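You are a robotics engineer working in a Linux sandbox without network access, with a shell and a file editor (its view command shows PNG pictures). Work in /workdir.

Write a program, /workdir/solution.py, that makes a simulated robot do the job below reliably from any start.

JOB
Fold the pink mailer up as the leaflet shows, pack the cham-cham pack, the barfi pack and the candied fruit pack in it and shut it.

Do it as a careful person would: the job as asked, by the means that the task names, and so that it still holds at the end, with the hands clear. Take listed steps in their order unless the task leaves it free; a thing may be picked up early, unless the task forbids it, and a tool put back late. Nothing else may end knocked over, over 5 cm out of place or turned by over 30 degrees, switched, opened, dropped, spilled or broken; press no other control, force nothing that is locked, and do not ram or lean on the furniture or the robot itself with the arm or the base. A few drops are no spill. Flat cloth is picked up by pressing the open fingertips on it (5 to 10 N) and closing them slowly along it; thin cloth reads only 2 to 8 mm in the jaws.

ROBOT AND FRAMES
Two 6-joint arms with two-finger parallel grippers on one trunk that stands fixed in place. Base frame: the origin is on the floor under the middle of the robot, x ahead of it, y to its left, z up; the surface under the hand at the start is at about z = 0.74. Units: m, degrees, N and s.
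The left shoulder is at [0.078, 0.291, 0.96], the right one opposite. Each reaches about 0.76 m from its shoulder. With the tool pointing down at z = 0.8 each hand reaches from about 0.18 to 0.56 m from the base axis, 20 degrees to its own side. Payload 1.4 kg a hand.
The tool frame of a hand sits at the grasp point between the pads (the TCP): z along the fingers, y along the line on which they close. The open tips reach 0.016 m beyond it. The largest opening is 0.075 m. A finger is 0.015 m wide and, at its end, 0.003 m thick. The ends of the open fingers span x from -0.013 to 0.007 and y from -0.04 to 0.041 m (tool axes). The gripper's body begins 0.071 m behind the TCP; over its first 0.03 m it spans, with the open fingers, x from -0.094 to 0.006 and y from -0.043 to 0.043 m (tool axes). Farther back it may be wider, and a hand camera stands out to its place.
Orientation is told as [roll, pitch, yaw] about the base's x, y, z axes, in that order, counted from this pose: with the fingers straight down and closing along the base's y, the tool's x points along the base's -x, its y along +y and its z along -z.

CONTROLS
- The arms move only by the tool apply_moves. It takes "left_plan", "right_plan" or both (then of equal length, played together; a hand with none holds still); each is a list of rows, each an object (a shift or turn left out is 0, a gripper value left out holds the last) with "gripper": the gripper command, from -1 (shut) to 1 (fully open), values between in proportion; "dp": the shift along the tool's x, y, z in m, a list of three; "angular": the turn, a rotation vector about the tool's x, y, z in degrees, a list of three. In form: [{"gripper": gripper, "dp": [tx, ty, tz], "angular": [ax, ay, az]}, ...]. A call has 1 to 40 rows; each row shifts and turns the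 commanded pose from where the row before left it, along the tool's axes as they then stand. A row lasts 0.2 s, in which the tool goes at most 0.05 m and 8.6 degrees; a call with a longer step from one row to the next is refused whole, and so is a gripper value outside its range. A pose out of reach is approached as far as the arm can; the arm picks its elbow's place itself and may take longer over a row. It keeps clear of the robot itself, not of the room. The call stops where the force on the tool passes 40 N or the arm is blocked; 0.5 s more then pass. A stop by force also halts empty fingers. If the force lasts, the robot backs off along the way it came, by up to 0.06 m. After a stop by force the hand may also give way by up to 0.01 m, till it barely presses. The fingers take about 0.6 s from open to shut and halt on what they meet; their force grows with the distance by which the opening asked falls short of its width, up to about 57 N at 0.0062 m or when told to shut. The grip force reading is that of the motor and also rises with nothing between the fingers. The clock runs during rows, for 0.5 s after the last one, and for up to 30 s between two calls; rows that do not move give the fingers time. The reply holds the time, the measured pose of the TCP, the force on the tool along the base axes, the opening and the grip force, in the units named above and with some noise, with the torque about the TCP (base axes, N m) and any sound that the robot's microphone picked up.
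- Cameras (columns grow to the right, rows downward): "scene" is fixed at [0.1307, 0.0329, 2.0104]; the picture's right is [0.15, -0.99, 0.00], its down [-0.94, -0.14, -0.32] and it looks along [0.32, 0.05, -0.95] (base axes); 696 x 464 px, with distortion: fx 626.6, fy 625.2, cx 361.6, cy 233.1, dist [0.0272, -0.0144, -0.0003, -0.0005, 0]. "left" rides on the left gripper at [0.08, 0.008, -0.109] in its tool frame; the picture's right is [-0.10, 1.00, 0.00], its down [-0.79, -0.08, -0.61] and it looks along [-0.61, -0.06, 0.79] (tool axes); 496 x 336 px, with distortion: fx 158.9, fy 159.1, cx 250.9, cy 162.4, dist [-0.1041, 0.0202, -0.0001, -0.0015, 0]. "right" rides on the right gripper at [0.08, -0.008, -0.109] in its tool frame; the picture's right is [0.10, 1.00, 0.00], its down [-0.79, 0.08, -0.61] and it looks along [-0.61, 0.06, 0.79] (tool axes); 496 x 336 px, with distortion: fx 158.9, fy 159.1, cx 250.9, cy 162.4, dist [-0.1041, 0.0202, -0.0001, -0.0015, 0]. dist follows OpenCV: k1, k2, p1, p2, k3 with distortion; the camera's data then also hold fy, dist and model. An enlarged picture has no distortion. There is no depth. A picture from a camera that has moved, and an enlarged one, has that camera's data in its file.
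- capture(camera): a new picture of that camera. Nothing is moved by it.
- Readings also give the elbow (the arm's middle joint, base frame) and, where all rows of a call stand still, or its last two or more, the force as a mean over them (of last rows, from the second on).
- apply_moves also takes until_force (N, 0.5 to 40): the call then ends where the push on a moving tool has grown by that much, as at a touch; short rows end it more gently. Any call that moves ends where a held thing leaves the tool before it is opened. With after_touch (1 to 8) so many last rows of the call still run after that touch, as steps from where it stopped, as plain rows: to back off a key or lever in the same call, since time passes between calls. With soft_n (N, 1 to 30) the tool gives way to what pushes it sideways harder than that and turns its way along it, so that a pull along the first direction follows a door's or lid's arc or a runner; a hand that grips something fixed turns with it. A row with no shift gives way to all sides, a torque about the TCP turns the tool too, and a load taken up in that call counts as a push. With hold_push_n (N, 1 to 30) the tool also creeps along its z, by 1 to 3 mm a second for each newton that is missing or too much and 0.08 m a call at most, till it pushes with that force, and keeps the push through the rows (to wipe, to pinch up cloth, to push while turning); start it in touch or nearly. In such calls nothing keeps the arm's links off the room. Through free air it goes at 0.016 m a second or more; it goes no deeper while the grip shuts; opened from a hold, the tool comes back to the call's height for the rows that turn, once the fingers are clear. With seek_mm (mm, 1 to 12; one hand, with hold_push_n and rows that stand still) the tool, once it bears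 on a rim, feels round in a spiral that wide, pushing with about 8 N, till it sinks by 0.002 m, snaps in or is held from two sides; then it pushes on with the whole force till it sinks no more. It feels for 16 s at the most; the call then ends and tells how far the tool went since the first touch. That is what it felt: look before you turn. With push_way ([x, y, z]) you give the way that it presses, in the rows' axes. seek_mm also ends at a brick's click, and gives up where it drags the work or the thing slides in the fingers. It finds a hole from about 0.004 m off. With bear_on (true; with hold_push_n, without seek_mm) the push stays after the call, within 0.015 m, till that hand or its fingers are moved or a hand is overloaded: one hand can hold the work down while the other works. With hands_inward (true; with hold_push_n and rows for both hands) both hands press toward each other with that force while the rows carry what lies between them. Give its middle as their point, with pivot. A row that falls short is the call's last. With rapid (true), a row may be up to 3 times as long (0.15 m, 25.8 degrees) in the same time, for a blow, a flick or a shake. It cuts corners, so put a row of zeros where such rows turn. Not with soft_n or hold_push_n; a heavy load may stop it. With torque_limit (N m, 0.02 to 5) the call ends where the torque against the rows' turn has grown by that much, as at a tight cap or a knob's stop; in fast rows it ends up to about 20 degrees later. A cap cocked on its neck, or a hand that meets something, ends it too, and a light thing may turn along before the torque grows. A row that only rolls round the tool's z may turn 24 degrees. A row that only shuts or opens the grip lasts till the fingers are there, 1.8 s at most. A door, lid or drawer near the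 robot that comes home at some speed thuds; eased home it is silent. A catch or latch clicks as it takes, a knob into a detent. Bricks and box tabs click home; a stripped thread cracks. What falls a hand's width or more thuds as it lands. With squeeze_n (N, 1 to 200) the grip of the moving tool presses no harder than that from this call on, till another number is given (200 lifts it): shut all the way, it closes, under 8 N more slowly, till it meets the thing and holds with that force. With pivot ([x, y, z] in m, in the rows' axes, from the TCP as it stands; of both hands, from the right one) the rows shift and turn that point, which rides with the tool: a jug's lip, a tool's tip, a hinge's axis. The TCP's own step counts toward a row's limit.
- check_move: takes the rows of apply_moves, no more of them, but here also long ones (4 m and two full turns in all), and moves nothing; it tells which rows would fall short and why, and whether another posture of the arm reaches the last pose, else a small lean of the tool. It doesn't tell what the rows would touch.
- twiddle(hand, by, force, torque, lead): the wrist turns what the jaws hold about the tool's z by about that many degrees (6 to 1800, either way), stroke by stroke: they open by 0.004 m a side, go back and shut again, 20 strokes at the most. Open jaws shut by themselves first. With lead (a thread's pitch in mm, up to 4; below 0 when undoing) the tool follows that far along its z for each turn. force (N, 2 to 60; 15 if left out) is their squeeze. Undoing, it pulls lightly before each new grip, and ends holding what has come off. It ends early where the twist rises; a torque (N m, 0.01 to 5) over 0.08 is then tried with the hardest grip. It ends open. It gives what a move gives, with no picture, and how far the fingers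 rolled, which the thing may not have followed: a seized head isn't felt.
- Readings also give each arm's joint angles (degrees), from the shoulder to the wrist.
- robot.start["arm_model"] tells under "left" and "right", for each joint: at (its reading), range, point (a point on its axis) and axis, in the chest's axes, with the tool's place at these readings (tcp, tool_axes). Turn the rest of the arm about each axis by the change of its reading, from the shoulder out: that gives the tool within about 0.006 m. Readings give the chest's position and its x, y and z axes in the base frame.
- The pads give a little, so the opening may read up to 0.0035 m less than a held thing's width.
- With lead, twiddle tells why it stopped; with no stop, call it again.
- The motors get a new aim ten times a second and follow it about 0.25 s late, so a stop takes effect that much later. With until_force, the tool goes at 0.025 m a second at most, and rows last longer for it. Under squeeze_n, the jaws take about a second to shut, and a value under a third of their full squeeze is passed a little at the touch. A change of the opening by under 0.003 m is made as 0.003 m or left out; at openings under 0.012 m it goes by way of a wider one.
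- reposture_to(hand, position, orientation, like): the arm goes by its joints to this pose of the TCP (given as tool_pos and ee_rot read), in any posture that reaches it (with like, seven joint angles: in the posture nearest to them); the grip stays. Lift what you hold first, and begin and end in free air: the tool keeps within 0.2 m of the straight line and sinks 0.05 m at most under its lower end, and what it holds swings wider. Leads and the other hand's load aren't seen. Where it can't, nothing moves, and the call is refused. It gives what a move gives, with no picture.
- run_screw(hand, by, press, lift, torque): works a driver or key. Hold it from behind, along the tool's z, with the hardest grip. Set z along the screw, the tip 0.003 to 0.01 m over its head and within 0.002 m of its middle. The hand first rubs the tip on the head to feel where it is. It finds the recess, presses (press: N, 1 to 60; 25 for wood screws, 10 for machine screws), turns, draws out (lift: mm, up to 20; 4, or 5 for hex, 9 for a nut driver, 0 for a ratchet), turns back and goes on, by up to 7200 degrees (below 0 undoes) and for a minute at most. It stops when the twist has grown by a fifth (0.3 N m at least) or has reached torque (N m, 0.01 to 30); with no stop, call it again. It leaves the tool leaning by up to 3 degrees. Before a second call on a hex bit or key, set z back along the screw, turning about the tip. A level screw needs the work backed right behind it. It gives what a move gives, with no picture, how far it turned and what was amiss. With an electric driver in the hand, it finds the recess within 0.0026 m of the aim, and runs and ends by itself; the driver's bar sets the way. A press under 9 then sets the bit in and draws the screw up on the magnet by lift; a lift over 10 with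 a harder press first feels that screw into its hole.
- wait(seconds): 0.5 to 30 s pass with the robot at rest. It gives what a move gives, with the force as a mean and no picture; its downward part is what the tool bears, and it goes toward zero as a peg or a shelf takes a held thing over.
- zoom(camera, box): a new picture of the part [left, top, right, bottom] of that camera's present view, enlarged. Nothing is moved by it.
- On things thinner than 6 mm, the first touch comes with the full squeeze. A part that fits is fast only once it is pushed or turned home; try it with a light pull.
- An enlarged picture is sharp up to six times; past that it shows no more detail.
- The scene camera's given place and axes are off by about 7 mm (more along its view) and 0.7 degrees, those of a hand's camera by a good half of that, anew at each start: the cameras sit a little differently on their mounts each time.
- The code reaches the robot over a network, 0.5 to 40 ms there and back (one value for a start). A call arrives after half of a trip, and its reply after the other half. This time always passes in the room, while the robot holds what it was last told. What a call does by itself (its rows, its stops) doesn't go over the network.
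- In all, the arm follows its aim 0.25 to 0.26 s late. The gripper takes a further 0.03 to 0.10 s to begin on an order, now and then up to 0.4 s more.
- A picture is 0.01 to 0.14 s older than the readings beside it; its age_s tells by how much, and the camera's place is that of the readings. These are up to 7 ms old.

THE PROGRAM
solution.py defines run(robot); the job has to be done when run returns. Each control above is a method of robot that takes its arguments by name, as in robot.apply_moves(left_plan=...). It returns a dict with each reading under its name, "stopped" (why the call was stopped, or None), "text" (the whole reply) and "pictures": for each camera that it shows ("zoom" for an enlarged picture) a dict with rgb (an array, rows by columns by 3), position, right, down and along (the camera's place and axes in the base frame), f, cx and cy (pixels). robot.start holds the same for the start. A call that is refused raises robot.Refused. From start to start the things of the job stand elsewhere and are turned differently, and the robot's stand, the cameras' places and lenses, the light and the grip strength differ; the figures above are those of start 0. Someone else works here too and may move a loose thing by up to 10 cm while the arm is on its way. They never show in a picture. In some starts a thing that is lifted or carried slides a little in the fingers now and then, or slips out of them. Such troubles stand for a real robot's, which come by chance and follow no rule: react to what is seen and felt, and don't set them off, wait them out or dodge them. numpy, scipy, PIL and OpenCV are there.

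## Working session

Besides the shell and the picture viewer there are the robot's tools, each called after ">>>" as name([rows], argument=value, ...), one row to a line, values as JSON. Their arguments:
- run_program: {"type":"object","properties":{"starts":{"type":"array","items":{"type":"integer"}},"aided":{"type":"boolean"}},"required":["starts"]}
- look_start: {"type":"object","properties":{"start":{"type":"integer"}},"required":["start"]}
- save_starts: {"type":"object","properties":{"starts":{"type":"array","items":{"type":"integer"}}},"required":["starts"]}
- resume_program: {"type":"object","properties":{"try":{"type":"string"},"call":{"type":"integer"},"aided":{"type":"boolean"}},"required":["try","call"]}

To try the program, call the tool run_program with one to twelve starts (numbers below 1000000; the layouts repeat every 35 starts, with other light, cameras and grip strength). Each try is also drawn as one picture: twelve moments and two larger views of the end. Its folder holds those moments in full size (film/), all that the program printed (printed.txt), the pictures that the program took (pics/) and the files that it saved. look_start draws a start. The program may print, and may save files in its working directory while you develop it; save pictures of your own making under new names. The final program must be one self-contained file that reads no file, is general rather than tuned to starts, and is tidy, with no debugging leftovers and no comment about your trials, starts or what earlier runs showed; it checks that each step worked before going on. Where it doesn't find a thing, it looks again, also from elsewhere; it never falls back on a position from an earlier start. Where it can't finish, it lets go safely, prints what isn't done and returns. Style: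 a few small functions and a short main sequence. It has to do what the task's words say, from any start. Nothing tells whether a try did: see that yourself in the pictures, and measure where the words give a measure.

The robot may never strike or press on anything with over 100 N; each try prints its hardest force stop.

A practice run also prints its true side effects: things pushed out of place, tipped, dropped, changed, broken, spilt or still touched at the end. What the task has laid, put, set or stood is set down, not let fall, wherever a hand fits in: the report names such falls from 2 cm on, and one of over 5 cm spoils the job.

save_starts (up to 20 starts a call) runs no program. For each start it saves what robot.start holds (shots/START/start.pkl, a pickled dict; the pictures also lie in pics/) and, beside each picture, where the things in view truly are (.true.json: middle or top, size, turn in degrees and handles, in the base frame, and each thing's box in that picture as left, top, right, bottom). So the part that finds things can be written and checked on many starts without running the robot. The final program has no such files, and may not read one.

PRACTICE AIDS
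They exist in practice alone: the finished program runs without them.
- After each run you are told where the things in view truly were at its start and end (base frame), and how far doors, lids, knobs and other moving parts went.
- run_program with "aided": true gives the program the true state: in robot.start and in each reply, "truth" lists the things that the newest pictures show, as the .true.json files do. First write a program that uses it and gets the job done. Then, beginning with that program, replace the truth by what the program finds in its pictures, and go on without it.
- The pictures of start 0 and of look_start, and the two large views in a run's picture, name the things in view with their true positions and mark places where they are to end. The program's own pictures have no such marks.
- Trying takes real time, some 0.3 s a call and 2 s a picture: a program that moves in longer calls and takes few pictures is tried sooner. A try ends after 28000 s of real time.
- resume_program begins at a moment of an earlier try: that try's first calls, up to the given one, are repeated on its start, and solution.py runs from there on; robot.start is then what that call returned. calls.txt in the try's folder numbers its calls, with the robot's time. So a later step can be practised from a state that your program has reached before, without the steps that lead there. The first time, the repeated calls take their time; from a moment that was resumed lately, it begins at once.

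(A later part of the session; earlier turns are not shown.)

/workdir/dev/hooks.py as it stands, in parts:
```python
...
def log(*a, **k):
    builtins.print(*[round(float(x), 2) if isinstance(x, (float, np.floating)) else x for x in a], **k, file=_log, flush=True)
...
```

>>> run_program(starts=[34,9,19,14], aided=true)

```text
start 34: the program ran to its end; ended at 250 s after 146 calls; force stops 0; side effects: none; picture: runs/063_start34/film.png
truly, at the start (base frame, m): pink mailer middle [0.412, -0.018, 0.741], turned -97.0 degrees; cham-cham pack middle [0.368, -0.308, 0.752], turned -166.0 degrees; pink mailer inside top [0.416, -0.018, 0.743], turned -97.0 degrees; barfi pack middle [0.47, 0.261, 0.75], turned 16.0 degrees; candied fruit pack middle [0.538, -0.327, 0.75], turned 36.0 degrees; pink mailer left front ear middle [0.347, 0.099, 0.741], turned to -0.0 degrees (shut 90.0, open 0.0); pink mailer front wall middle [0.333, -0.007, 0.741], turned to 0.0 degrees (shut 90.0, open 0.0); pink mailer left outer wall middle [0.427, 0.099, 0.741], turned to -0.0 degrees (shut 90.0, open 0.0); pink mailer left wall top middle [0.431, 0.131, 0.741], turned to -0.0 degrees (shut 90.0, open 0.0); pink mailer left inner wall middle [0.435, 0.162, 0.741], turned to -0.0 degrees (shut 90.0, open 0.0); pink mailer right front ear middle [0.321, -0.114, 0.741], turned to -0.0 degrees (shut 90.0, open 0.0); pink mailer left back ear middle [0.504, 0.079, 0.741], turned to 0.0 degrees (shut 90.0, open 0.0); pink mailer right inner wall middle [0.39, -0.197, 0.741], turned to -0.0 degrees (shut 90.0, open 0.0); pink mailer right wall top middle [0.394, -0.166, 0.741], turned to -0.0 degrees (shut 90.0, open 0.0); pink mailer right outer wall middle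 [0.398, -0.134, 0.741], turned to -0.0 degrees (shut 90.0, open 0.0); pink mailer back wall middle [0.492, -0.028, 0.741], turned to -0.0 degrees (shut 90.0, open 0.0)
truly, at the end (base frame, m): pink mailer middle [0.413, -0.004, 0.741], turned -68.0 degrees; cham-cham pack middle [0.368, -0.308, 0.752], turned -166.0 degrees; pink mailer inside top [0.417, -0.003, 0.743], turned -68.0 degrees; barfi pack middle [0.463, 0.277, 0.75], turned -14.0 degrees; candied fruit pack middle [0.538, -0.327, 0.75], turned 36.0 degrees; pink mailer right inner wall middle [0.48, -0.173, 0.742], turned to -0.0 degrees (shut 90.0, open 0.0); pink mailer right wall top middle [0.468, -0.144, 0.742], turned to -0.0 degrees (shut 90.0, open 0.0); pink mailer left back ear middle [0.447, 0.125, 0.742], turned to 0.0 degrees (shut 90.0, open 0.0); pink mailer right front ear middle [0.379, -0.133, 0.746], turned to 0.0 degrees (shut 90.0, open 0.0); pink mailer right outer wall middle [0.456, -0.114, 0.742], turned to 0.0 degrees (shut 90.0, open 0.0); pink mailer left lid wing middle [0.525, 0.146, 0.742], turned to 0.0 degrees (shut 90.0, open 0.0); pink mailer left inner wall middle [0.346, 0.164, 0.742], turned to 0.0 degrees (shut 90.0, open 0.0); pink mailer left wall top middle [0.358, 0.135, 0.742], turned to 0.0 degrees (shut 90.0, open 0.0); pink mailer left outer wall middle [0.37, 0.105, 0.742], turned to 0.2 degrees (shut 90.0, open 0.0); pink mailer right back ear middle [0.526, -0.075, 0.742], turned to 0.0 degrees (shut 90.0, open 0.0); pink mailer back wall middle [0.488, 0.025, 0.742], turned to 0.0 degrees (shut 90.0, open 0.0)
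truly, parts that move: pink mailer left front ear turns from 90 (shut) to 0 (open) degrees: -0 at the start, -0 to -0 on the way, 0 at the end; pink mailer front wall turns from 90 (shut) to 0 (open) degrees: 0 at the start, 0 to 30.6 on the way, 10 at the end; pink mailer left outer wall turns from 90 (shut) to 0 (open) degrees: -0 at the start, -0 to 0.2 on the way, 0.2 at the end; pink mailer left wall top turns from 90 (shut) to 0 (open) degrees: -0 at the start, -0 to -0 on the way, 0 at the end; pink mailer left inner wall turns from 90 (shut) to 0 (open) degrees: -0 at the start, -0 to -0 on the way, 0 at the end; pink mailer right front ear turns from 90 (shut) to 0 (open) degrees: -0 at the start, -0 to -0 on the way, 0 at the end; pink mailer left back ear turns from 90 (shut) to 0 (open) degrees: 0 at the start, 0 to 0 on the way, 0 at the end; pink mailer right inner wall turns from 90 (shut) to 0 (open) degrees: -0 at the start, -0 to -0 on the way, -0 at the end
given up: the front wall does not stay up

start 9: the program ran to its end; ended at 641 s after 327 calls; force stops 0; side effects: none; picture: runs/063_start9/film.png
truly, at the start (base frame, m): pink mailer middle [0.311, 0.017, 0.741], turned -95.0 degrees; cham-cham pack middle [0.348, -0.258, 0.752], turned -106.0 degrees; pink mailer inside top [0.315, 0.017, 0.743], turned -95.0 degrees; barfi pack middle [0.443, 0.32, 0.75], turned -22.0 degrees; candied fruit pack middle [0.458, -0.296, 0.75], turned 144.0 degrees; pink mailer left wall top middle [0.323, 0.167, 0.741], turned to -0.0 degrees (shut 90.0, open 0.0); pink mailer left inner wall middle [0.326, 0.198, 0.741], turned to -0.0 degrees (shut 90.0, open 0.0); pink mailer left outer wall middle [0.32, 0.135, 0.741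], turned to -0.0 degrees (shut 90.0, open 0.0); pink mailer left back ear middle [0.398, 0.118, 0.741], turned to 0.0 degrees (shut 90.0, open 0.0); pink mailer right inner wall middle [0.296, -0.163, 0.741], turned to -0.0 degrees (shut 90.0, open 0.0); pink mailer right wall top middle [0.299, -0.132, 0.741], turned to -0.0 degrees (shut 90.0, open 0.0); pink mailer right back ear middle [0.381, -0.096, 0.741], turned to 0.0 degrees (shut 90.0, open 0.0); pink mailer right outer wall middle [0.301, -0.1, 0.741], turned to -0.0 degrees (shut 90.0, open 0.0); pink mailer right lid wing middle [0.462, -0.093, 0.741], turned to 0.0 degrees (shut 90.0, open 0.0); pink mailer left front ear middle [0.241, 0.131, 0.741], turned to -0.0 degrees (shut 90.0, open 0.0); pink mailer left lid wing middle [0.478, 0.102, 0.741], turned to 0.0 degrees (shut 90.0, open 0.0)
truly, at the end (base frame, m): pink mailer middle [0.381, 0.001, 0.741], turned -88.0 degrees; cham-cham pack middle [0.395, -0.01, 0.755], turned -87.0 degrees; pink mailer inside top [0.385, 0.001, 0.743], turned -88.0 degrees; barfi pack middle [0.382, 0.031, 0.795], turned -78.0 degrees; candied fruit pack middle [0.458, -0.296, 0.75], turned 144.0 degrees; pink mailer left lid wing middle [0.431, 0.101, 0.85], turned to -1.4 degrees (shut 90.0, open 0.0); pink mailer right lid wing middle [0.438, -0.095, 0.85], turned to 0.3 degrees (shut 90.0, open 0.0); pink mailer left wall top middle [0.376, 0.126, 0.789], turned to 54.8 degrees (shut 90.0, open 0.0); brass pillar sleeve middle [0.324, -0.377, 0.789], turned -90.0 degrees; pink mailer left inner wall middle [0.377, 0.097, 0.797], turned to 66.0 degrees (shut 90.0, open 0.0); pink mailer right wall top middle [0.384, -0.085, 0.8], turned to 80.2 degrees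 (shut 90.0, open 0.0); steel leg sleeve middle [0.272, -0.377, 0.773], turned -90.0 degrees; pink mailer tuck flap middle [0.436, 0.003, 0.925], turned to -0.0 degrees (shut 90.0, open 0.0); pink mailer left outer wall middle [0.377, 0.108, 0.764], turned to 49.5 degrees (shut 90.0, open 0.0); brass pillar sleeve middle [0.324, -0.432, 0.789], turned -90.0 degrees; pink mailer right outer wall middle [0.384, -0.088, 0.771], turned to 89.6 degrees (shut 90.0, open 0.0)
truly, parts that move: pink mailer left wall top turns from 90 (shut) to 0 (open) degrees: -0 at the start, -0 to 98.1 on the way, 54.8 at the end; pink mailer left inner wall turns from 90 (shut) to 0 (open) degrees: -0 at the start, -0 to 110.8 on the way, 66 at the end; pink mailer left outer wall turns from 90 (shut) to 0 (open) degrees: -0 at the start, -0 to 90 on the way, 49.5 at the end; pink mailer left back ear turns from 90 (shut) to 0 (open) degrees: 0 at the start, 0 to 162 on the way, 89.3 at the end; pink mailer right inner wall turns from 90 (shut) to 0 (open) degrees: -0 at the start, -0 to 111.1 on the way, 99 at the end; pink mailer right wall top turns from 90 (shut) to 0 (open) degrees: -0 at the start, -0 to 88.7 on the way, 80.2 at the end; pink mailer right back ear turns from 90 (shut) to 0 (open) degrees: 0 at the start, 0 to 161.6 on the way, 89.4 at the end; pink mailer right outer wall turns from 90 (shut) to 0 (open) degrees: -0 at the start, -0.4 to 90.3 on the way, 89.6 at the end
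given up: the barfi pack could not be put in

start 19: the program ran to its end; ended at 277 s after 155 calls; force stops 0; side effects: none; picture: runs/063_start19/film.png
truly, at the start (base frame, m): pink mailer middle [0.476, 0.055, 0.741], turned -90.0 degrees; cham-cham pack middle [0.571, -0.272, 0.752], turned 71.0 degrees; pink mailer inside top [0.48, 0.055, 0.743], turned -90.0 degrees; barfi pack middle [0.612, 0.261, 0.75], turned -177.0 degrees; candied fruit pack middle [0.652, -0.146, 0.75], turned 18.0 degrees; pink mailer left front ear middle [0.398, 0.163, 0.741], turned to -0.0 degrees (shut 90.0, open 0.0); pink mailer front wall middle [0.396, 0.056, 0.741], turned to 0.0 degrees (shut 90.0, open 0.0); steel leg sleeve middle [0.422, -0.487, 0.773], turned -90.0 degrees; steel leg sleeve middle [0.422, -0.432, 0.773], turned -90.0 degrees; press spindle middle [0.448, -0.542, 0.786], turned 90.0 degrees; steel leg sleeve middle [0.422, -0.377, 0.773], turned -90.0 degrees; brass pillar sleeve middle [0.474, -0.487, 0.789], turned -90.0 degrees; brass pillar sleeve middle [0.474, -0.432, 0.789], turned -90.0 degrees; pink mailer left outer wall middle [0.477, 0.173, 0.741], turned to -0.0 degrees (shut 90.0, open 0.0); brass pillar sleeve middle [0.474, -0.377, 0.789], turned -90.0 degrees; pink mailer left wall top middle [0.477, 0.205, 0.741], turned to -0.0 degrees (shut 90.0, open 0.0)
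truly, at the end (base frame, m): pink mailer middle [0.418, 0.001, 0.742], turned -67.0 degrees; cham-cham pack middle [0.57, -0.271, 0.752], turned 72.0 degrees; pink mailer inside top [0.422, 0.002, 0.743], turned -67.0 degrees; barfi pack middle [0.612, 0.261, 0.75], turned -177.0 degrees; candied fruit pack middle [0.648, -0.245, 0.75], turned 48.0 degrees; pink mailer right inner wall middle [0.488, -0.166, 0.742], turned to 0.0 degrees (shut 90.0, open 0.0); pink mailer right wall top middle [0.476, -0.137, 0.742], turned to 0.0 degrees (shut 90.0, open 0.0); pink mailer right front ear middle [0.387, -0.129, 0.746], turned to 0.0 degrees (shut 90.0, open 0.0); pink mailer left back ear middle [0.449, 0.13, 0.742], turned to 0.0 degrees (shut 90.0, open 0.0); pink mailer right outer wall middle [0.463, -0.108, 0.742], turned to 0.0 degrees (shut 90.0, open 0.0); pink mailer left lid wing middle [0.527, 0.153, 0.742], turned to 0.0 degrees (shut 90.0, open 0.0); pink mailer left inner wall middle [0.348, 0.168, 0.742], turned to -0.0 degrees (shut 90.0, open 0.0); brass pillar sleeve middle [0.474, -0.377, 0.789], turned -90.0 degrees; pink mailer left wall top middle [0.36, 0.139, 0.742], turned to -0.0 degrees (shut 90.0, open 0.0); pink mailer left outer wall middle [0.373, 0.109, 0.742], turned to 0.0 degrees (shut 90.0, open 0.0); pink mailer right back ear middle [0.532, -0.068, 0.742], turned to 0.0 degrees (shut 90.0, open 0.0)
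truly, parts that move: pink mailer left front ear turns from 90 (shut) to 0 (open) degrees: -0 at the start, -0 to -0 on the way, 0 at the end; pink mailer front wall turns from 90 (shut) to 0 (open) degrees: 0 at the start, 0 to 8.8 on the way, 8.8 at the end; pink mailer left outer wall turns from 90 (shut) to 0 (open) degrees: -0 at the start, -0 to 0.1 on the way, 0 at the end; pink mailer left wall top turns from 90 (shut) to 0 (open) degrees: -0 at the start, -0 to -0 on the way, -0 at the end; pink mailer left inner wall turns from 90 (shut) to 0 (open) degrees: -0 at the start, -0 to -0 on the way, -0 at the end; pink mailer right inner wall turns from 90 (shut) to 0 (open) degrees: -0 at the start, -0 to -0 on the way, 0 at the end; pink mailer right wall top turns from 90 (shut) to 0 (open) degrees: -0 at the start, -0 to -0 on the way, 0 at the end; pink mailer right outer wall turns from 90 (shut) to 0 (open) degrees: -0 at the start, -0 to 0.1 on the way, 0 at the end
given up: the front wall does not stay up

start 14: the program ran to its end; ended at 256 s after 142 calls; force stops 0; side effects: none; picture: runs/063_start14/film.png
truly, at the start (base frame, m): pink mailer middle [0.353, -0.029, 0.741], turned -119.0 degrees; cham-cham pack middle [0.534, -0.403, 0.752], turned 40.0 degrees; pink mailer inside top [0.356, -0.031, 0.743], turned -119.0 degrees; barfi pack middle [0.514, 0.119, 0.75], turned -97.0 degrees; candied fruit pack middle [0.532, -0.289, 0.75], turned 51.0 degrees; pink mailer left front ear middle [0.336, 0.103, 0.741], turned to -0.0 degrees (shut 90.0, open 0.0); pink mailer front wall middle [0.283, 0.01, 0.741], turned to -0.0 degrees (shut 90.0, open 0.0); pink mailer left outer wall middle [0.41, 0.074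, 0.741], turned to -0.0 degrees (shut 90.0, open 0.0); steel leg sleeve middle [0.322, -0.532, 0.773], turned -90.0 degrees; pink mailer left wall top middle [0.426, 0.102, 0.741], turned to -0.0 degrees (shut 90.0, open 0.0); steel leg sleeve middle [0.322, -0.477, 0.773], turned -90.0 degrees; steel leg sleeve middle [0.322, -0.587, 0.773], turned -90.0 degrees; pink mailer left inner wall middle [0.441, 0.129, 0.741], turned to -0.0 degrees (shut 90.0, open 0.0); brass pillar sleeve middle [0.374, -0.532, 0.789], turned -90.0 degrees; brass pillar sleeve middle [0.374, -0.477, 0.789], turned -90.0 degrees; brass pillar sleeve middle [0.374, -0.587, 0.789], turned -90.0 degrees
truly, at the end (base frame, m): pink mailer middle [0.398, -0.003, 0.742], turned -69.0 degrees; cham-cham pack middle [0.534, -0.403, 0.752], turned 40.0 degrees; pink mailer inside top [0.402, -0.001, 0.743], turned -69.0 degrees; barfi pack middle [0.554, 0.248, 0.75], turned -40.0 degrees; candied fruit pack middle [0.532, -0.289, 0.75], turned 51.0 degrees; pink mailer right inner wall middle [0.463, -0.172, 0.742], turned to -0.0 degrees (shut 90.0, open 0.0); pink mailer right wall top middle [0.452, -0.143, 0.742], turned to -0.0 degrees (shut 90.0, open 0.0); pink mailer right front ear middle [0.365, -0.131, 0.751], turned to 0.0 degrees (shut 90.0, open 0.0); pink mailer right outer wall middle [0.441, -0.112, 0.742], turned to 0.1 degrees (shut 90.0, open 0.0); pink mailer left back ear middle [0.434, 0.126, 0.742], turned to 0.0 degrees (shut 90.0, open 0.0); pink mailer left lid wing middle [0.512, 0.146, 0.742], turned to 0.0 degrees (shut 90.0, open 0.0); pink mailer left inner wall middle [0.333, 0.167, 0.742], turned to 0.0 degrees (shut 90.0, open 0.0); pink mailer left wall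 top middle [0.345, 0.137, 0.742], turned to 0.0 degrees (shut 90.0, open 0.0); pink mailer left outer wall middle [0.356, 0.107, 0.742], turned to 0.2 degrees (shut 90.0, open 0.0); pink mailer right back ear middle [0.511, -0.075, 0.742], turned to 0.0 degrees (shut 90.0, open 0.0); pink mailer front wall middle [0.325, -0.031, 0.752], turned to 20.9 degrees (shut 90.0, open 0.0)
truly, parts that move: pink mailer left front ear turns from 90 (shut) to 0 (open) degrees: -0 at the start, -0 to -0 on the way, 0 at the end; pink mailer front wall turns from 90 (shut) to 0 (open) degrees: -0 at the start, -0 to 45.2 on the way, 20.9 at the end; pink mailer left outer wall turns from 90 (shut) to 0 (open) degrees: -0 at the start, -0 to 0.2 on the way, 0.2 at the end; pink mailer left wall top turns from 90 (shut) to 0 (open) degrees: -0 at the start, -0 to -0 on the way, 0 at the end; pink mailer left inner wall turns from 90 (shut) to 0 (open) degrees: -0 at the start, -0 to -0 on the way, 0 at the end; pink mailer right inner wall turns from 90 (shut) to 0 (open) degrees: 0 at the start, 0 to 0 on the way, -0 at the end; pink mailer right wall top turns from 90 (shut) to 0 (open) degrees: -0 at the start, -0 to -0 on the way, -0 at the end; pink mailer right back ear turns from 90 (shut) to 0 (open) degrees: 0 at the start, 0 to 0 on the way, 0 at the end
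given up: the front wall does not stay up
```

```bash
cd /workdir; cut -c1-200 runs/063_start34/log.txt | head -75; echo; grep -E "LOOK|TRY|FAILED|STOP|TEXT|REFUSED|GIVEN|real" runs/063_start14/log.txt | cut -c1-130
```

```text
CAL [406 -16 y-97] shift [-6.2  1.7 -0.2] t 36.6 [array([-0. , -0.6,  1.5, -0.2,  0.2,  2.9]), array([-0.1, -0.2,  1.1,  0.2, -0.5,  3.6])]
PACK #36 cham- agreed 0.92 [361 -309 y15] err [0.  2.6 0.7]
PACK #36 barfi agreed 0.51 [466 266 y16] err [2.5 2.6 0.2]
PACK #36 candi agreed 0.71 [531 -328 y126] err [-0.6 -1.9  0.2]
SITES edge 280.0 front [420 0 y-65] ear [385 0 y-90] tray [385 0 y-90] turn [461.  19.]
CHECKPOINT make_room call 36 t 36.6 cpu7
TRY set_aside barfi pack [460 280 y-14]
#37 t43 pick_up:1006 l[-286 20 78] e[1 -3 -1] r1 w75.0 | [406 -16 y-97] 
PACK #38 barfi agreed 0.82 [467 264 y16] err [ 3.2  1.3 -0.3]
#39 t45 pick_up:1015 l[-286 24 10] e[0 -1 1] r0 w62.0 | [406 -16 y-97] 
#40 t48 pick_up:1016 l[-286 23 8] e[0 -2 -1] r0 w39.6 | [406 -16 y-97] 
#41 t50 pick_up:1017 l[-286 23 29] e[1 -1 0] r1 w39.6 | [406 -16 y-97] 
#42 t53 set_aside:1032 l[-300 15 49] e[0 -1 0] r0 w39.6 | [406 -16 y-97] 
#43 t54 set_aside:1034 l[-301 14 9] e[0 -1 0] r0 w39.6 | [406 -16 y-97] 
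#44 t56 set_aside:1035 l[-300 14 9] e[0 -1 0] r0 w61.6 | [406 -16 y-97] 
#45 t58 set_aside:1036 l[-301 16 80] e[0 1 1] r1 w61.6 | [406 -16 y-97] 
PACK #46 barfi agreed 0.79 [460 281 y167] err [2.  3.1 1.2]
CHECKPOINT fold_front call 46 t 57.8 cpu7
#47 t62 look:854 l[-168 14 229] e[1 1 -1] r0 w0.0 r[166 58 232] e[-3 0 2] r0 w0.0 | [406 -16 y-98] 
LOOK #49 agreed 0.97 [407 -16 y-97] moved [-0.2  1.5  0. ] err [-0.3  1.5  0.3] cpu0.2  cham[ 361. -306.  752.]y-166 barf[458. 278. 750.]y-14 cand[ 531. -326.  750.]y36
TRY drag
#50 t67 slide:929 l[-88 34 24] e[2 0 0] r0 w0.0 r[85 4 26] e[-2 -1 1] r0 w0.0 | [406 -16 y-98] 
#51 t68 slide:930 l[-89 32 5] e[1 -1 0] r0 w0.0 r[87 3 5] e[-1 -2 0] r0 w0.0 | [406 -16 y-98] 
#52 t73 slide:931 l[-91 13 5] e[-1 -3 1] r1 w0.0 r[87 33 6] e[-2 7 1] r1 w0.0 | [417 -0 y-77] 
#53 t75 slide:933 l[-88 17 54] e[2 2 0] r0 w0.0 r[87 27 56] e[-2 1 2] r1 w0.0 | [417 -0 y-77] 
#54 t79 look:854 l[-173 78 231] e[0 2 1] r0 w0.0 r[159 0 231] e[0 1 1] r0 w0.0 | [417 -0 y-77] 
LOOK #56 agreed 0.97 [419 -0 y-76] moved [ -0.   -1.  -11.5] err [0.5 2.3 0.5] cpu0.2  cham[ 361. -306.  752.]y-166 barf[458. 278. 750.]y-14 cand[ 531. -326.  750.]y36
TRY drag
#57 t84 slide:929 l[-82 48 24] e[1 -1 0] r0 w0.0 r[84 -10 24] e[-2 -1 0] r0 w0.0 | [417 -0 y-77] 
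#58 t86 slide:930 l[-84 46 5] e[-1 -3 0] r1 w0.0 r[84 -10 5] e[-2 -1 0] r0 w0.0 | [417 -0 y-77] 
#59 t88 slide:931 l[-85 40 5] e[-3 -5 1] r1 w0.0 r[90 -2 6] e[0 3 1] r1 w0.0 | [417 2 y-68] 
#60 t90 slide:933 l[-81 45 56] e[1 1 1] r0 w0.0 r[90 -5 54] e[0 2 -1] r0 w0.0 | [418 2 y-68] 
#61 t94 look:854 l[-157 101 231] e[0 1 1] r0 w0.0 r[157 -25 232] e[-1 2 2] r1 w0.0 | [418 2 y-68] 
LOOK #63 agreed 0.97 [420 1 y-67] moved [-1.5  0.2 -2.2] err [0.8 1.6 0.6] cpu0.3  cham[ 361. -306.  752.]y-166 barf[458. 278. 750.]y-14 cand[ 531. -326.  750.]y36
TRY pry_front
#64 t97 pry:1213 r[46 -78 26] e[-1 0 -1] r0 w75.0 | [418 2 y-68] 
#65 t101 pry:1214 r[45 -88 -1] e[-2 -10 -3] r2 w74.1 | [418 2 y-68] 
#66 t102 pry:1216 r[48 -86 -3] e[1 -15 -5] r3 w66.0 | [416 1 y-68] 
#67 t106 pry:1218 r[49 -72 17] e[2 -6 0] r2 w59.4 | [416 2 y-68] F31
#68 t108 pry:1219 r[48 -78 25] e[0 -10 4] r2 w74.8 | [418 3 y-68] F10
#69 t110 pry:1220 r[47 -72 74] e[0 1 1] r0 w75.0 | [419 3 y-68] F10
#70 t112 look:854 l[-156 101 234] e[0 1 4] r1 w0.0 r[158 -30 228] e[0 -1 -2] r0 w0.0 | [419 3 y-68] F10
LOOK #72 agreed 0.97 [420 2 y-67] moved [-0.5  1.  -0.1] err [0.8 1.3 0.2] F7/10 cpu0.2  cham[ 361. -306.  752.]y-166 barf[458. 278. 750.]y-14 cand[ 531. -326.  750.]y36
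TRY pry_front
#73 t115 pry:1213 r[45 -80 28] e[-1 -2 1] r0 w74.8 | [419 3 y-68] F10
#74 t119 pry:1214 r[45 -90 -2] e[-2 -12 -4] r3 w74.1 | [419 3 y-68] F10
#75 t120 pry:1216 r[48 -87 -3] e[1 -15 -5] r3 w62.9 | [417 2 y-68] F10
#75 t120 pry:1218 r[48 -87 -3] e[1 -15 -5] r3 w62.9 | [417 2 y-68] F10
FAILED pry_front Failed the right hand cannot reach [377. -65. 762.]
#76 t122 release:886 l[-156 104 235] e[0 0 1] r0 w20.0 | [417 2 y-68] F10
#77 t123 release:887 l[-175 110 265] e[1 0 -3] r0 w20.0 | [417 2 y-68] F10
#78 t126 release:886 r[46 -85 5] e[-2 3 8] r1 w74.8 | [417 3 y-68] F10
#79 t128 release:887 r[59 -87 98] e[0 1 3] r0 w75.0 | [417 3 y-68] F10
#80 t131 look:854 l[-155 101 235] e[1 -1 5] r0 w0.0 r[160 -25 229] e[1 1 -1] r0 w0.0 | [417 3 y-68] F10
LOOK #82 agreed 0.97 [418 0 y-67] moved [ 1.  -2.8  0. ] err [2.6 0.4 0.5] F10/10 cpu0.3  cham[ 361. -306.  752.]y-166 barf[458. 278. 750.]y-14 cand[ 531. -326.  750.]y36
TRY pry_front
#83 t134 pry:1213 r[46 -80 28] e[-2 -1 0] r0 w74.8 | [417 3 y-68] F10
#84 t138 pry:1214 r[47 -90 -2] e[-1 -11 -4] r3 w74.1 | [417 3 y-68] F10
#85 t139 pry:1216 r[49 -87 -3] e[1 -15 -5] r3 w63.8 | [415 2 y-68] F10
#85 t139 pry:1218 r[49 -87 -3] e[1 -15 -5] r3 w63.8 | [415 2 y-68] F10
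FAILED pry_front Failed the right hand cannot reach [375. -67. 762.]
#86 t140 release:886 l[-155 101 235] e[1 -1 0] r0 w20.0 | [415 2 y-68] F10
#87 t142 release:887 l[-174 112 266] e[0 2 -3] r0 w20.0 | [415 2 y-68] F10
#88 t145 release:886 r[47 -83 5] e[-2 4 8] r1 w74.6 | [415 2 y-68] F10
#89 t147 release:887 r[60 -85 95] e[1 2 -1] r0 w74.8 | [415 2 y-68] F10
#90 t150 look:854 l[-155 101 232] e[1 0 2] r0 w0.0 r[160 -25 227] e[1 1 -3] r0 w0.0 | [415 2 y-68] F10
LOOK #92 agreed 0.97 [416 -0 y-68] moved [-0.5 -2.5 -0.2] err [2.  0.2 0.4] F11/10 cpu0.3  cham[ 361. -306.  752.]y-166 barf[458. 278. 750.]y-14 cand[ 531. -326.  750.]y36
TRY pry_front
#93 t153 pry:1213 r[46 -78 29] e[-1 2 2] r0 w75.0 | [415 2 y-68] F10
#94 t157 pry:1214 r[47 -89 -2] e[0 -10 -4] r2 w74.1 | [415 2 y-68] F10
#95 t158 pry:1216 r[49 -87 -2] e[2 -14 -5] r3 w62.7 | [413 1 y-68] F10
#95 t158 pry:1218 r[49 -87 -2] e[2 -14 -5] r3 w62.7 | [413 1 y-68] F10
FAILED pry_front Failed the right hand cannot reach [372. -67. 762.]
#96 t159 release:886 l[-155 102 232] e[0 -1 0] r0 w20.0 | [413 1 y-68] F10
#97 t161 release:887 l[-172 111 264] e[1 1 -3] r0 w20.0 | [413 1 y-68] F10

TRY set_aside barfi pack [565 250 y142]
LOOK #45 agreed 0.98 [356 -28 y-119] moved [ 1.2 -1.   0.5] err [0.3 0.7 0.2] cpu0.2  cham[ 538. -401.  752.]y40 barf[559. 249. 75
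TRY drag
LOOK #52 agreed 0.98 [417 3 y-80] moved [  0.5   8.  -15.4] err [-0.6  2.9  0.7] cpu0.3  cham[ 538. -401.  752.]y40 barf[559. 249.
TRY drag
LOOK #59 agreed 0.98 [414 4 y-68] moved [-1.8  4.8 -3. ] err [-0.6  3.3  0.4] cpu0.2  cham[ 538. -401.  752.]y40 barf[559. 249. 75
TRY pry_front
LOOK #68 agreed 0.98 [413 3 y-68] moved [ 0.2 -1.  -0.1] err [-0.3  2.3  0.3] F6/10 cpu0.3  cham[ 538. -401.  752.]y40 barf[559. 2
TRY pry_front
FAILED pry_front Failed the right hand cannot reach [368. -63. 762.]
LOOK #78 agreed 0.98 [411 1 y-68] moved [ 1.  -2.5 -0.1] err [0.5 2.1 0.1] F7/10 cpu0.4  cham[ 538. -401.  752.]y40 barf[559. 249.
TRY pry_front
FAILED pry_front Failed the right hand cannot reach [366. -65. 762.]
LOOK #88 agreed 0.98 [410 1 y-68] moved [ 0.  -1.2  0. ] err [0.9 1.8 0.4] F9/9 cpu0.3  cham[ 538. -401.  752.]y40 barf[559. 249. 
TRY pry_front
FAILED pry_front Failed the right hand cannot reach [365. -66. 762.]
LOOK #98 agreed 0.98 [409 0 y-68] moved [ 0. -1.  0.] err [1.3 1.7 0.4] F7/9 cpu0.2  cham[ 538. -401.  752.]y40 barf[559. 249. 750
TRY pry_front
FAILED pry_front Failed the right hand cannot reach [364. -66. 762.]
LOOK #108 agreed 0.98 [408 0 y-68] moved [ 0.  -0.7  0. ] err [0.7 2.2 0.8] F8/9 cpu0.2  cham[ 538. -401.  752.]y40 barf[559. 249.
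TRY pry_front
FAILED pry_front Failed the right hand cannot reach [363. -66. 762.]
LOOK #118 agreed 0.98 [407 -1 y-68] moved [ 0.5 -1.2  0. ] err [1.6 1.9 0.8] F6/9 cpu0.3  cham[ 538. -401.  752.]y40 barf[559. 249
TRY pry_front
FAILED pry_front Failed the right hand cannot reach [362. -67. 766.]
LOOK #128 agreed 0.98 [409 0 y-68] moved [-0.5  2.   0. ] err [1.3 1.7 0.8] F21/21 cpu0.2  cham[ 538. -401.  752.]y40 barf[559. 24
TRY pry_front
FAILED pry_front Failed the right hand cannot reach [364. -66. 762.]
LOOK #138 agreed 0.98 [405 -2 y-68] moved [ 0.5 -4.2 -0.2] err [1.4 1.9 0.5] F21/21 cpu0.2  cham[ 538. -401.  752.]y40 barf[559. 2
GIVEN UP 138 the front wall does not stay up | run:1776 > fold_front:1277
real 257.01 cpu 12.38
```

```bash
cd /workdir; cat > tools/brief.sh <<'E'
#!/bin/bash
# brief.sh run: looks, tries and failures of a run
grep -E "LOOK|TRY|FAILED|STOP|TEXT|REFUSED|GIVEN|real|CHECKPOINT|END|Error|File" /workdir/runs/$1/log.txt | sed -E 's/ cpu[0-9.]+ .*//; s/agreed //; s/ +/ /g' | cut -c1-${2:-150}
E
chmod +x tools/brief.sh; tools/brief.sh 063_start9; awk '/CHECKPOINT fold_right_side/,/CHECKPOINT pack_all/' runs/063_start9/log.txt | sed -E 's/F[0-9]+ //; s/[lr][fb]e[0-9]+ //g' | cut -c1-170
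```

```text
CHECKPOINT make_room call 32 t 34.1 cpu6
TRY pull barfi pack left
LOOK #39 0.97 [302 16 y-95] moved [-1.5 1.5 0. ] err [-1.5 1.5 -0.3]
TRY set_aside cham-cham pack [310 -275 y-16]
CHECKPOINT fold_front call 49 t 70.1 cpu8
LOOK #52 0.97 [302 17 y-95] moved [-1. 0. -0.2] err [-2.5 1.5 -0.5]
TRY drag
LOOK #59 0.98 [340 3 y-74] moved [-4.8 -3. -8.8] err [0.7 2.8 0.1]
TRY drag
LOOK #66 0.98 [370 0 y-68] moved [-2.2 -4.8 -3.2] err [ 1.2 3.2 -0.4]
TRY pry_front
LOOK #75 0.98 [370 -1 y-68] moved [1. 0.2 0.2] err [ 3.3 0.8 -0.3] F6/10
TRY pry_front
LOOK #84 0.98 [374 0 y-68] moved [0.5 3.8 0.1] err [ 3.6 1.4 -0.2] F16/18
TRY push_front
LOOK #94 0.98 [375 1 y-68] moved [-0.5 0.8 -0.1] err [ 2.1 2.5 -0.3] F84/84
CHECKPOINT fold_ears call 94 t 176.9 cpu11
TRY carry [340 0 y-90]
LOOK #103 0.98 [339 2 y-90] moved [-1.5 -1. 0.2] err [ 0.4 0.6 -0.5]
TRY pry right (133.5, 74)
LOOK #112 0.98 [340 4 y-90] moved [-2.8 1. 0.2] err [-0.3 1.6 -0.2] rbe10/11
TRY push_back_ear 1
LOOK #122 0.98 [340 4 y-90] moved [ 0.5 -0. -0.1] err [ 0.2 1.6 -0.3] rbe102/96
TRY pry left (-133.5, 74)
LOOK #131 0.98 [340 1 y-90] moved [ 3.2 0.2 -0.1] err [ 0.4 1.9 -0.5] lbe10/12
TRY push_back_ear -1
LOOK #141 0.98 [340 1 y-90] moved [-0.8 -0.5 0. ] err [-0.3 1.4 -0.5] lbe99/96
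TRY turn_front_ear 1
LOOK #153 0.98 [342 1 y-89] moved [0.5 2.2 0.9] err [ 0.2 2.6 -0.4] rfe104/92
TRY turn_front_ear -1
LOOK #165 0.98 [344 1 y-90] moved [ 0. 2. -0.6] err [ 0.1 2.6 -0.2] lfe96/92
CHECKPOINT fold_right_side call 165 t 369.8 cpu14
TRY raise_back
LOOK #183 0.96 [377 -1 y-86] moved [ 0.8 -8.2 3.5] err [ 0.8 2.3 -0.5] B90/90
 TEXT 201 heard: click
LOOK #207 0.97 [373 -4 y-87] moved [ 3.3 -3.5 -0.2] err [ 1.3 2. -0.8] B89/90 ro89/90
CHECKPOINT fold_left_side call 207 t 450.2 cpu16
LOOK #234 0.97 [374 -3 y-87] moved [-0.7 1. -0.5] err [ 0.5 3. -0.9] ro88/90 lo90/90
CHECKPOINT pack_all call 234 t 502.6 cpu17
TRY put_in cham-cham pack
LOOK #246 0.78 [372 -3 y-87] moved [-0.7 -2. 0. ] err [-0.1 4. -0.5]
LOOK #249 0.72 [371 -3 y-87] moved [-0.5 -3. 0. ] err [ 0.1 3. -0.5]
TRY put_in barfi pack
 STOP 257 stopped in row 1 (left hand): the held thing left the tool; the commanded pose is now the measured one
FAILED put_in Failed the barfi pack is not in the jaws
LOOK #265 0.78 [372 -1 y-88] moved [-1.8 0.5 -0.2] err [-1.6 3.5 -0.8]
LOOK #268 0.73 [372 -1 y-88] moved [-1.8 0.5 -0.2] err [-1.6 3.5 -0.8]
TRY put_in barfi pack
LOOK #284 0.72 [373 1 y-89] moved [-2. 1.5 -1.4] err [-1.8 2.9 -1.1]
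LOOK #287 0.65 [373 0 y-88] moved [-1.5 1.8 -1. ] err [-1.3 3.2 -0.7]
TRY put_in barfi pack
FAILED put_in Failed there is no room to grip the barfi pack
LOOK #302 0.73 [373 -2 y-88] moved [ 2.2 -0.5 0.1] err [ 1. 2.6 -0.6]
LOOK #305 0.64 [373 -1 y-88] moved [ 1.7 -0.2 0.1] err [ 0.5 2.9 -0.6]
TRY put_in barfi pack
FAILED put_in Failed there is no room to grip the barfi pack
LOOK #316 0.73 [373 -2 y-88] moved [ 0.2 -0.8 0. ] err [ 0.7 2.1 -0.6]
LOOK #319 0.65 [373 -0 y-88] moved [-1. 0. 0.] err [-0.5 2.9 -0.6]
GIVEN UP 323 the barfi pack could not be put in | run:1776 > pack_all:1145
real 771.42 cpu 23.85
CHECKPOINT fold_right_side call 165 t 369.8 cpu14
TRY raise_back
#166 t375 raise_back:1353 l[-84 77 68] e[1 -2 -2] r0 w36.0 | [341 1 y-89] lw1
#167 t376 take_card:921 l[-83 77 28] e[2 -1 -1] r0 w36.0 | [341 1 y-89] lw1
#168 t378 take_card:922 l[-83 75 25] e[0 -4 -5] r1 w2.0 | [341 2 y-89] lw1
#169 t380 raise_back:1356 l[-84 53 35] e[-1 -5 -4] r1 w2.0 | [335 3 y-89] B44 lw1
#170 t385 raise_back:1359 r[87 51 91] e[-1 -2 0] r0 w36.0 | [334 3 y-89] B44 lw1
#171 t386 take_card:921 r[87 58 46] e[0 -1 0] r0 w36.0 | [334 3 y-89] B44 lw1
#172 t388 take_card:922 r[88 57 46] e[0 -1 0] r1 w2.0 | [334 3 y-89] B44 lw1
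#173 t389 raise_back:1362 l[-85 54 36] e[-3 -5 -2] r1 w36.0 r[88 57 45] e[0 -1 -1] r1 w2.0 | [334 3 y-89] B44 lw1
#174 t391 raise_back:1363 l[-80 32 69] e[3 1 2] r1 w36.0 | [334 3 y-89] B44 lw1
#175 t392 raise_back:1364 l[-136 39 116] e[0 1 1] r1 w36.0 | [334 3 y-89] B44 lw1
#176 t395 raise_back:1366 r[85 22 36] e[-6 -2 4] r1 w2.0 | [370 3 y-84] B90 lw1
#177 t397 raise_back:1369 l[-82 -7 57] e[1 -3 -2] r1 w36.0 | [370 3 y-84] B90 lw1
#178 t398 take_card:921 l[-80 31 18] e[-1 -2 0] r0 w36.0 | [370 3 y-84] B90 lw-4
#179 t400 take_card:922 l[-86 28 18] e[-4 0 0] r1 w2.0 | [374 1 y-86] B90 lw-2
#180 t401 raise_back:1371 r[87 19 31] e[0 -4 0] r1 w25.2 | [374 -0 y-86] B90 lw-2
#181 t403 raise_back:1372 r[80 -16 64] e[-4 0 2] r0 w25.2 | [374 -0 y-86] B90 lw-2
#182 t405 look:854 r[213 -38 190] e[1 1 0] r0 w0.0 | [374 -0 y-86] B90 L-2 lw-2
LOOK #183 agreed 0.96 [377 -1 y-86] moved [ 0.8 -8.2  3.5] err [ 0.8  2.3 -0.5] B90/90 cpu0.2  cham[ 312. -273.  752.]y164 barf[382. 317. 750.]y-22 cand[ 447. -298.  750.
#184 t408 roll_side:1399 r[216 -11 88] e[1 -1 0] r1 w0.0 | [374 -0 y-86] B90 L-2 lw-2
#185 t409 roll_side:1400 l[-87 29 19] e[1 1 1] r0 w2.0 r[227 1 38] e[0 0 0] r1 w0.0 | [370 -1 y-88] t7 B90 L-2 lw-2 lo7
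#186 t411 roll_side:1401 r[203 0 11] e[3 0 -1] r1 w0.0 | [370 -0 y-88] t7 B90 L-2 lw-2 lo7
#187 t412 roll_side:1402 l[-84 27 17] e[-1 -2 -1] r1 w2.0 r[197 -1 20] e[-7 -2 2] r2 w0.0 | [369 1 y-88] B90 L-2 ro13 rt7 ri7 lw-2 lo1
#188 t415 roll_side:1403 r[88 -1 105] e[-3 0 0] r1 w0.0 | [369 1 y-88] B90 L-2 ro88 rt7 ri6 lw-2 lo1
#189 t420 roll_side:1404 r[69 -5 54] e[-3 -4 -2] r1 w58.9 | [369 1 y-88] B90 L-2 ro88 rt89 ri11 lw-2 lo1
#190 t423 roll_side:1406 r[82 -4 16] e[-1 -2 0] r0 w22.3 | [369 -2 y-87] B90 L-2 ro90 rt85 ri80 lw-2 lo1
#191 t424 hook_tab:1420 r[81 -3 19] e[-4 -1 -1] r1 w22.6 | [369 -2 y-87] B90 L-2 ro89 rt86 ri79 lw-2 lo1
#192 t426 hook_tab:1421 r[87 -4 19] e[1 -1 0] r1 w8.7 | [370 -1 y-87] B90 L-2 ro90 rt69 ri111 lw-2 lo1
#193 t428 hook_tab:1422 r[86 -6 18] e[0 -2 -2] r1 w8.7 | [370 -1 y-87] B90 L-2 ro90 rt69 ri111 lw-2 lo1
#194 t429 hook_tab:1423 r[88 -9 16] e[2 -7 -4] r2 w9.6 | [369 -1 y-87] B90 L-2 ro90 rt72 ri108 lw-2 lo1
#195 t431 hook_tab:1424 r[86 -8 9] e[1 -6 -3] r2 w9.9 | [369 -2 y-87] B90 L-2 ro90 rt78 ri102 lw-2 lo1
#196 t432 hook_tab:1425 r[87 -8 8] e[2 -6 -4] r2 w27.8 | [369 -2 y-87] B90 L-2 ro90 rt78 ri101 lw-2 lo1
#197 t435 hook_tab:1426 r[86 -5 8] e[1 -3 -3] r1 w9.3 | [370 -2 y-87] B90 L-2 ro90 rt78 ri102 lw-2 lo1
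#198 t437 hook_tab:1428 r[86 -5 8] e[1 -2 -3] r1 w22.3 | [370 -2 y-87] B90 L-2 ro90 rt78 ri101 lw-2 lo1
#199 t438 roll_side:1409 r[82 -39 71] e[-4 2 1] r1 w22.3 | [370 -2 y-87] B90 L-2 ro90 rt78 ri101 lw-2 lo1
#200 t440 roll_side:1411 r[78 7 76] e[-3 1 0] r0 w0.0 | [370 -2 y-87] B90 L-2 ro90 rt78 ri101 lw-2 lo1
  TEXT 201 heard: click
#201 t442 roll_side:1412 r[79 -12 46] e[-2 -18 -19] r5 w0.0 | [369 -2 y-87] B90 L-2 ro90 rt80 ri99 lw-2 lo1
#202 t444 roll_side:1413 r[75 2 100] e[-4 -1 0] r1 w0.0 | [371 -4 y-86] B90 L-2 ro90 rt80 ri99 lw-2 lo1
#203 t446 fold_right_side:1452 l[-84 28 17] e[2 -2 -1] r0 w30.2 | [371 -3 y-86] B90 L-2 ro90 rt80 ri99 lw-2 lo1
#204 t448 fold_right_side:1453 l[-86 -7 90] e[3 0 2] r0 w30.2 | [371 -3 y-86] B90 L-2 ro90 rt80 ri99 lw-2 lo1
#205 t450 look:854 l[-222 -14 188] e[-1 0 -2] r0 w0.0 r[206 -45 190] e[-2 -1 0] r0 w0.0 | [371 -3 y-86] B90 L-2 ro90 rt80 ri99 lw-2 lo1
LOOK #207 agreed 0.97 [373 -4 y-87] moved [ 3.3 -3.5 -0.2] err [ 1.3  2.  -0.8] B89/90 ro89/90 cpu0.4  cham[ 312. -273.  752.]y164 barf[382. 317. 750.]y-22 cand[ 447. -29
CHECKPOINT fold_left_side call 207 t 450.2 cpu16
#208 t454 fold_left_side:1464 r[84 -40 71] e[-2 -2 0] r0 w36.0 | [371 -3 y-86] B90 L-2 ro90 rt80 ri99 lw-2 lo1
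#209 t456 fold_left_side:1465 r[87 9 17] e[0 -2 -1] r1 w36.0 | [371 -3 y-86] B90 L-2 ro90 rt80 ri99 lw-2 lo1
#210 t457 fold_left_side:1466 r[87 10 17] e[0 0 -1] r0 w8.4 | [371 -2 y-86] B90 L-1 ro90 rt81 ri100 lw-2 lo1
#211 t459 roll_side:1399 l[-212 -6 88] e[-1 -1 0] r0 w0.0 | [371 -2 y-86] B90 L-1 ro90 rt81 ri100 lw-2 lo1
#212 t461 roll_side:1400 r[89 11 18] e[-1 0 0] r0 w8.4 l[-225 -8 37] e[-1 -2 -1] r0 w0.0 | [371 -2 y-86] t7 B90 L-1 ro90 rt81 ri100 lw-2
#213 t462 roll_side:1401 l[-200 -9 9] e[-3 -2 -2] r1 w0.0 | [372 -3 y-86] t7 B90 L-1 ro90 rt81 ri100 lw-2
#214 t463 roll_side:1402 r[86 8 16] e[-1 -3 -2] r1 w8.4 l[-193 -9 21] e[7 -2 4] r2 w0.0 | [371 -3 y-86] B90 L-1 ro90 rt81 ri100 lw-2 lo14 lt8 li7
#215 t467 roll_side:1403 l[-83 -8 106] e[4 0 2] r1 w0.0 | [371 -3 y-86] B90 L-1 ro90 rt81 ri100 lw-2 lo89 lt7 li6
#216 t471 roll_side:1404 l[-65 -11 53] e[3 -4 -3] r1 w59.2 | [371 -3 y-86] B90 L-1 ro90 rt81 ri100 lw-2 lo89 lt89 li11
#217 t475 roll_side:1406 l[-78 -11 17] e[3 -3 1] r1 w25.5 | [371 -2 y-86] B90 L-1 ro90 rt81 ri100 lw-2 lo89 lt98 li62
#218 t476 hook_tab:1420 l[-78 -10 18] e[6 -3 -1] r1 w25.2 | [371 -2 y-86] B90 L-1 ro90 rt81 ri100 lw-2 lo89 lt97 li63
#219 t478 hook_tab:1421 l[-85 -11 19] e[1 -2 0] r0 w8.4 | [372 -5 y-87] B90 L-1 ro90 rt81 ri100 lw-2 lo90 lt69 li111
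#220 t479 hook_tab:1422 l[-86 -11 18] e[1 -2 -1] r1 w9.0 | [372 -5 y-87] B90 L-1 ro90 rt81 ri100 lw-2 lo90 lt69 li111
#221 t481 hook_tab:1423 l[-85 -13 16] e[0 -6 -3] r1 w10.4 | [371 -3 y-86] B90 L-1 ro90 rt81 ri100 lw-2 lo90 lt70 li108
#222 t482 hook_tab:1424 l[-85 -12 12] e[0 -4 1] r1 w10.4 | [371 -3 y-86] B90 L-1 ro90 rt81 ri100 lw-2 lo90 lt70 li108
#223 t484 hook_tab:1425 l[-84 -12 13] e[1 -4 1] r1 w28.4 | [371 -3 y-86] B90 L-1 ro90 rt81 ri100 lw-2 lo90 lt70 li109
#224 t488 hook_tab:1426 l[-84 -12 13] e[0 -5 1] r1 w9.3 | [371 -3 y-86] B90 L-1 ro90 rt81 ri100 lw-2 lo90 lt72 li108
#225 t489 hook_tab:1428 l[-84 -12 13] e[0 -5 1] r1 w22.3 | [371 -3 y-86] B90 L-1 ro90 rt81 ri100 lw-2 lo90 lt70 li109
#226 t491 roll_side:1409 l[-82 -46 71] e[3 0 1] r0 w22.3 | [371 -3 y-86] B90 L-1 ro90 rt81 ri100 lw-2 lo90 lt70 li109
#227 t492 roll_side:1411 l[-79 3 76] e[1 2 -1] r1 w0.0 | [371 -3 y-86] B90 L-1 ro90 rt81 ri100 lw-1 lo90 lt70 li109
#228 t494 roll_side:1412 l[-80 -1 63] e[1 -2 -1] r1 w0.0 | [371 -3 y-86] B90 L-1 ro90 rt81 ri100 lw-1 lo90 lt70 li108
#229 t497 roll_side:1413 l[-79 1 101] e[2 0 1] r0 w0.0 | [371 -3 y-86] B90 L-1 ro90 rt81 ri100 lw-1 lo90 lt70 li108
#230 t498 fold_left_side:1468 r[87 10 17] e[1 -1 -1] r1 w30.4 | [371 -3 y-86] B90 L-1 ro90 rt80 ri99 lw-1 lo90 lt70 li108
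#231 t500 fold_left_side:1469 r[84 -36 92] e[-2 1 0] r1 w30.4 | [371 -3 y-86] B90 L-1 ro90 rt80 ri99 lw-1 lo90 lt70 li108
#232 t503 look:854 l[-216 -20 192] e[2 -1 2] r1 w0.0 r[211 -45 187] e[0 1 -3] r0 w0.0 | [371 -3 y-86] B90 L-1 ro90 rt80 ri99 lw-1 lo90 lt70 li108
LOOK #234 agreed 0.97 [374 -3 y-87] moved [-0.7  1.  -0.5] err [ 0.5  3.  -0.9] ro88/90 lo90/90 cpu0.4  cham[ 312. -273.  752.]y164 barf[382. 317. 750.]y-22 cand[ 447. -2
CHECKPOINT pack_all call 234 t 502.6 cpu17
```

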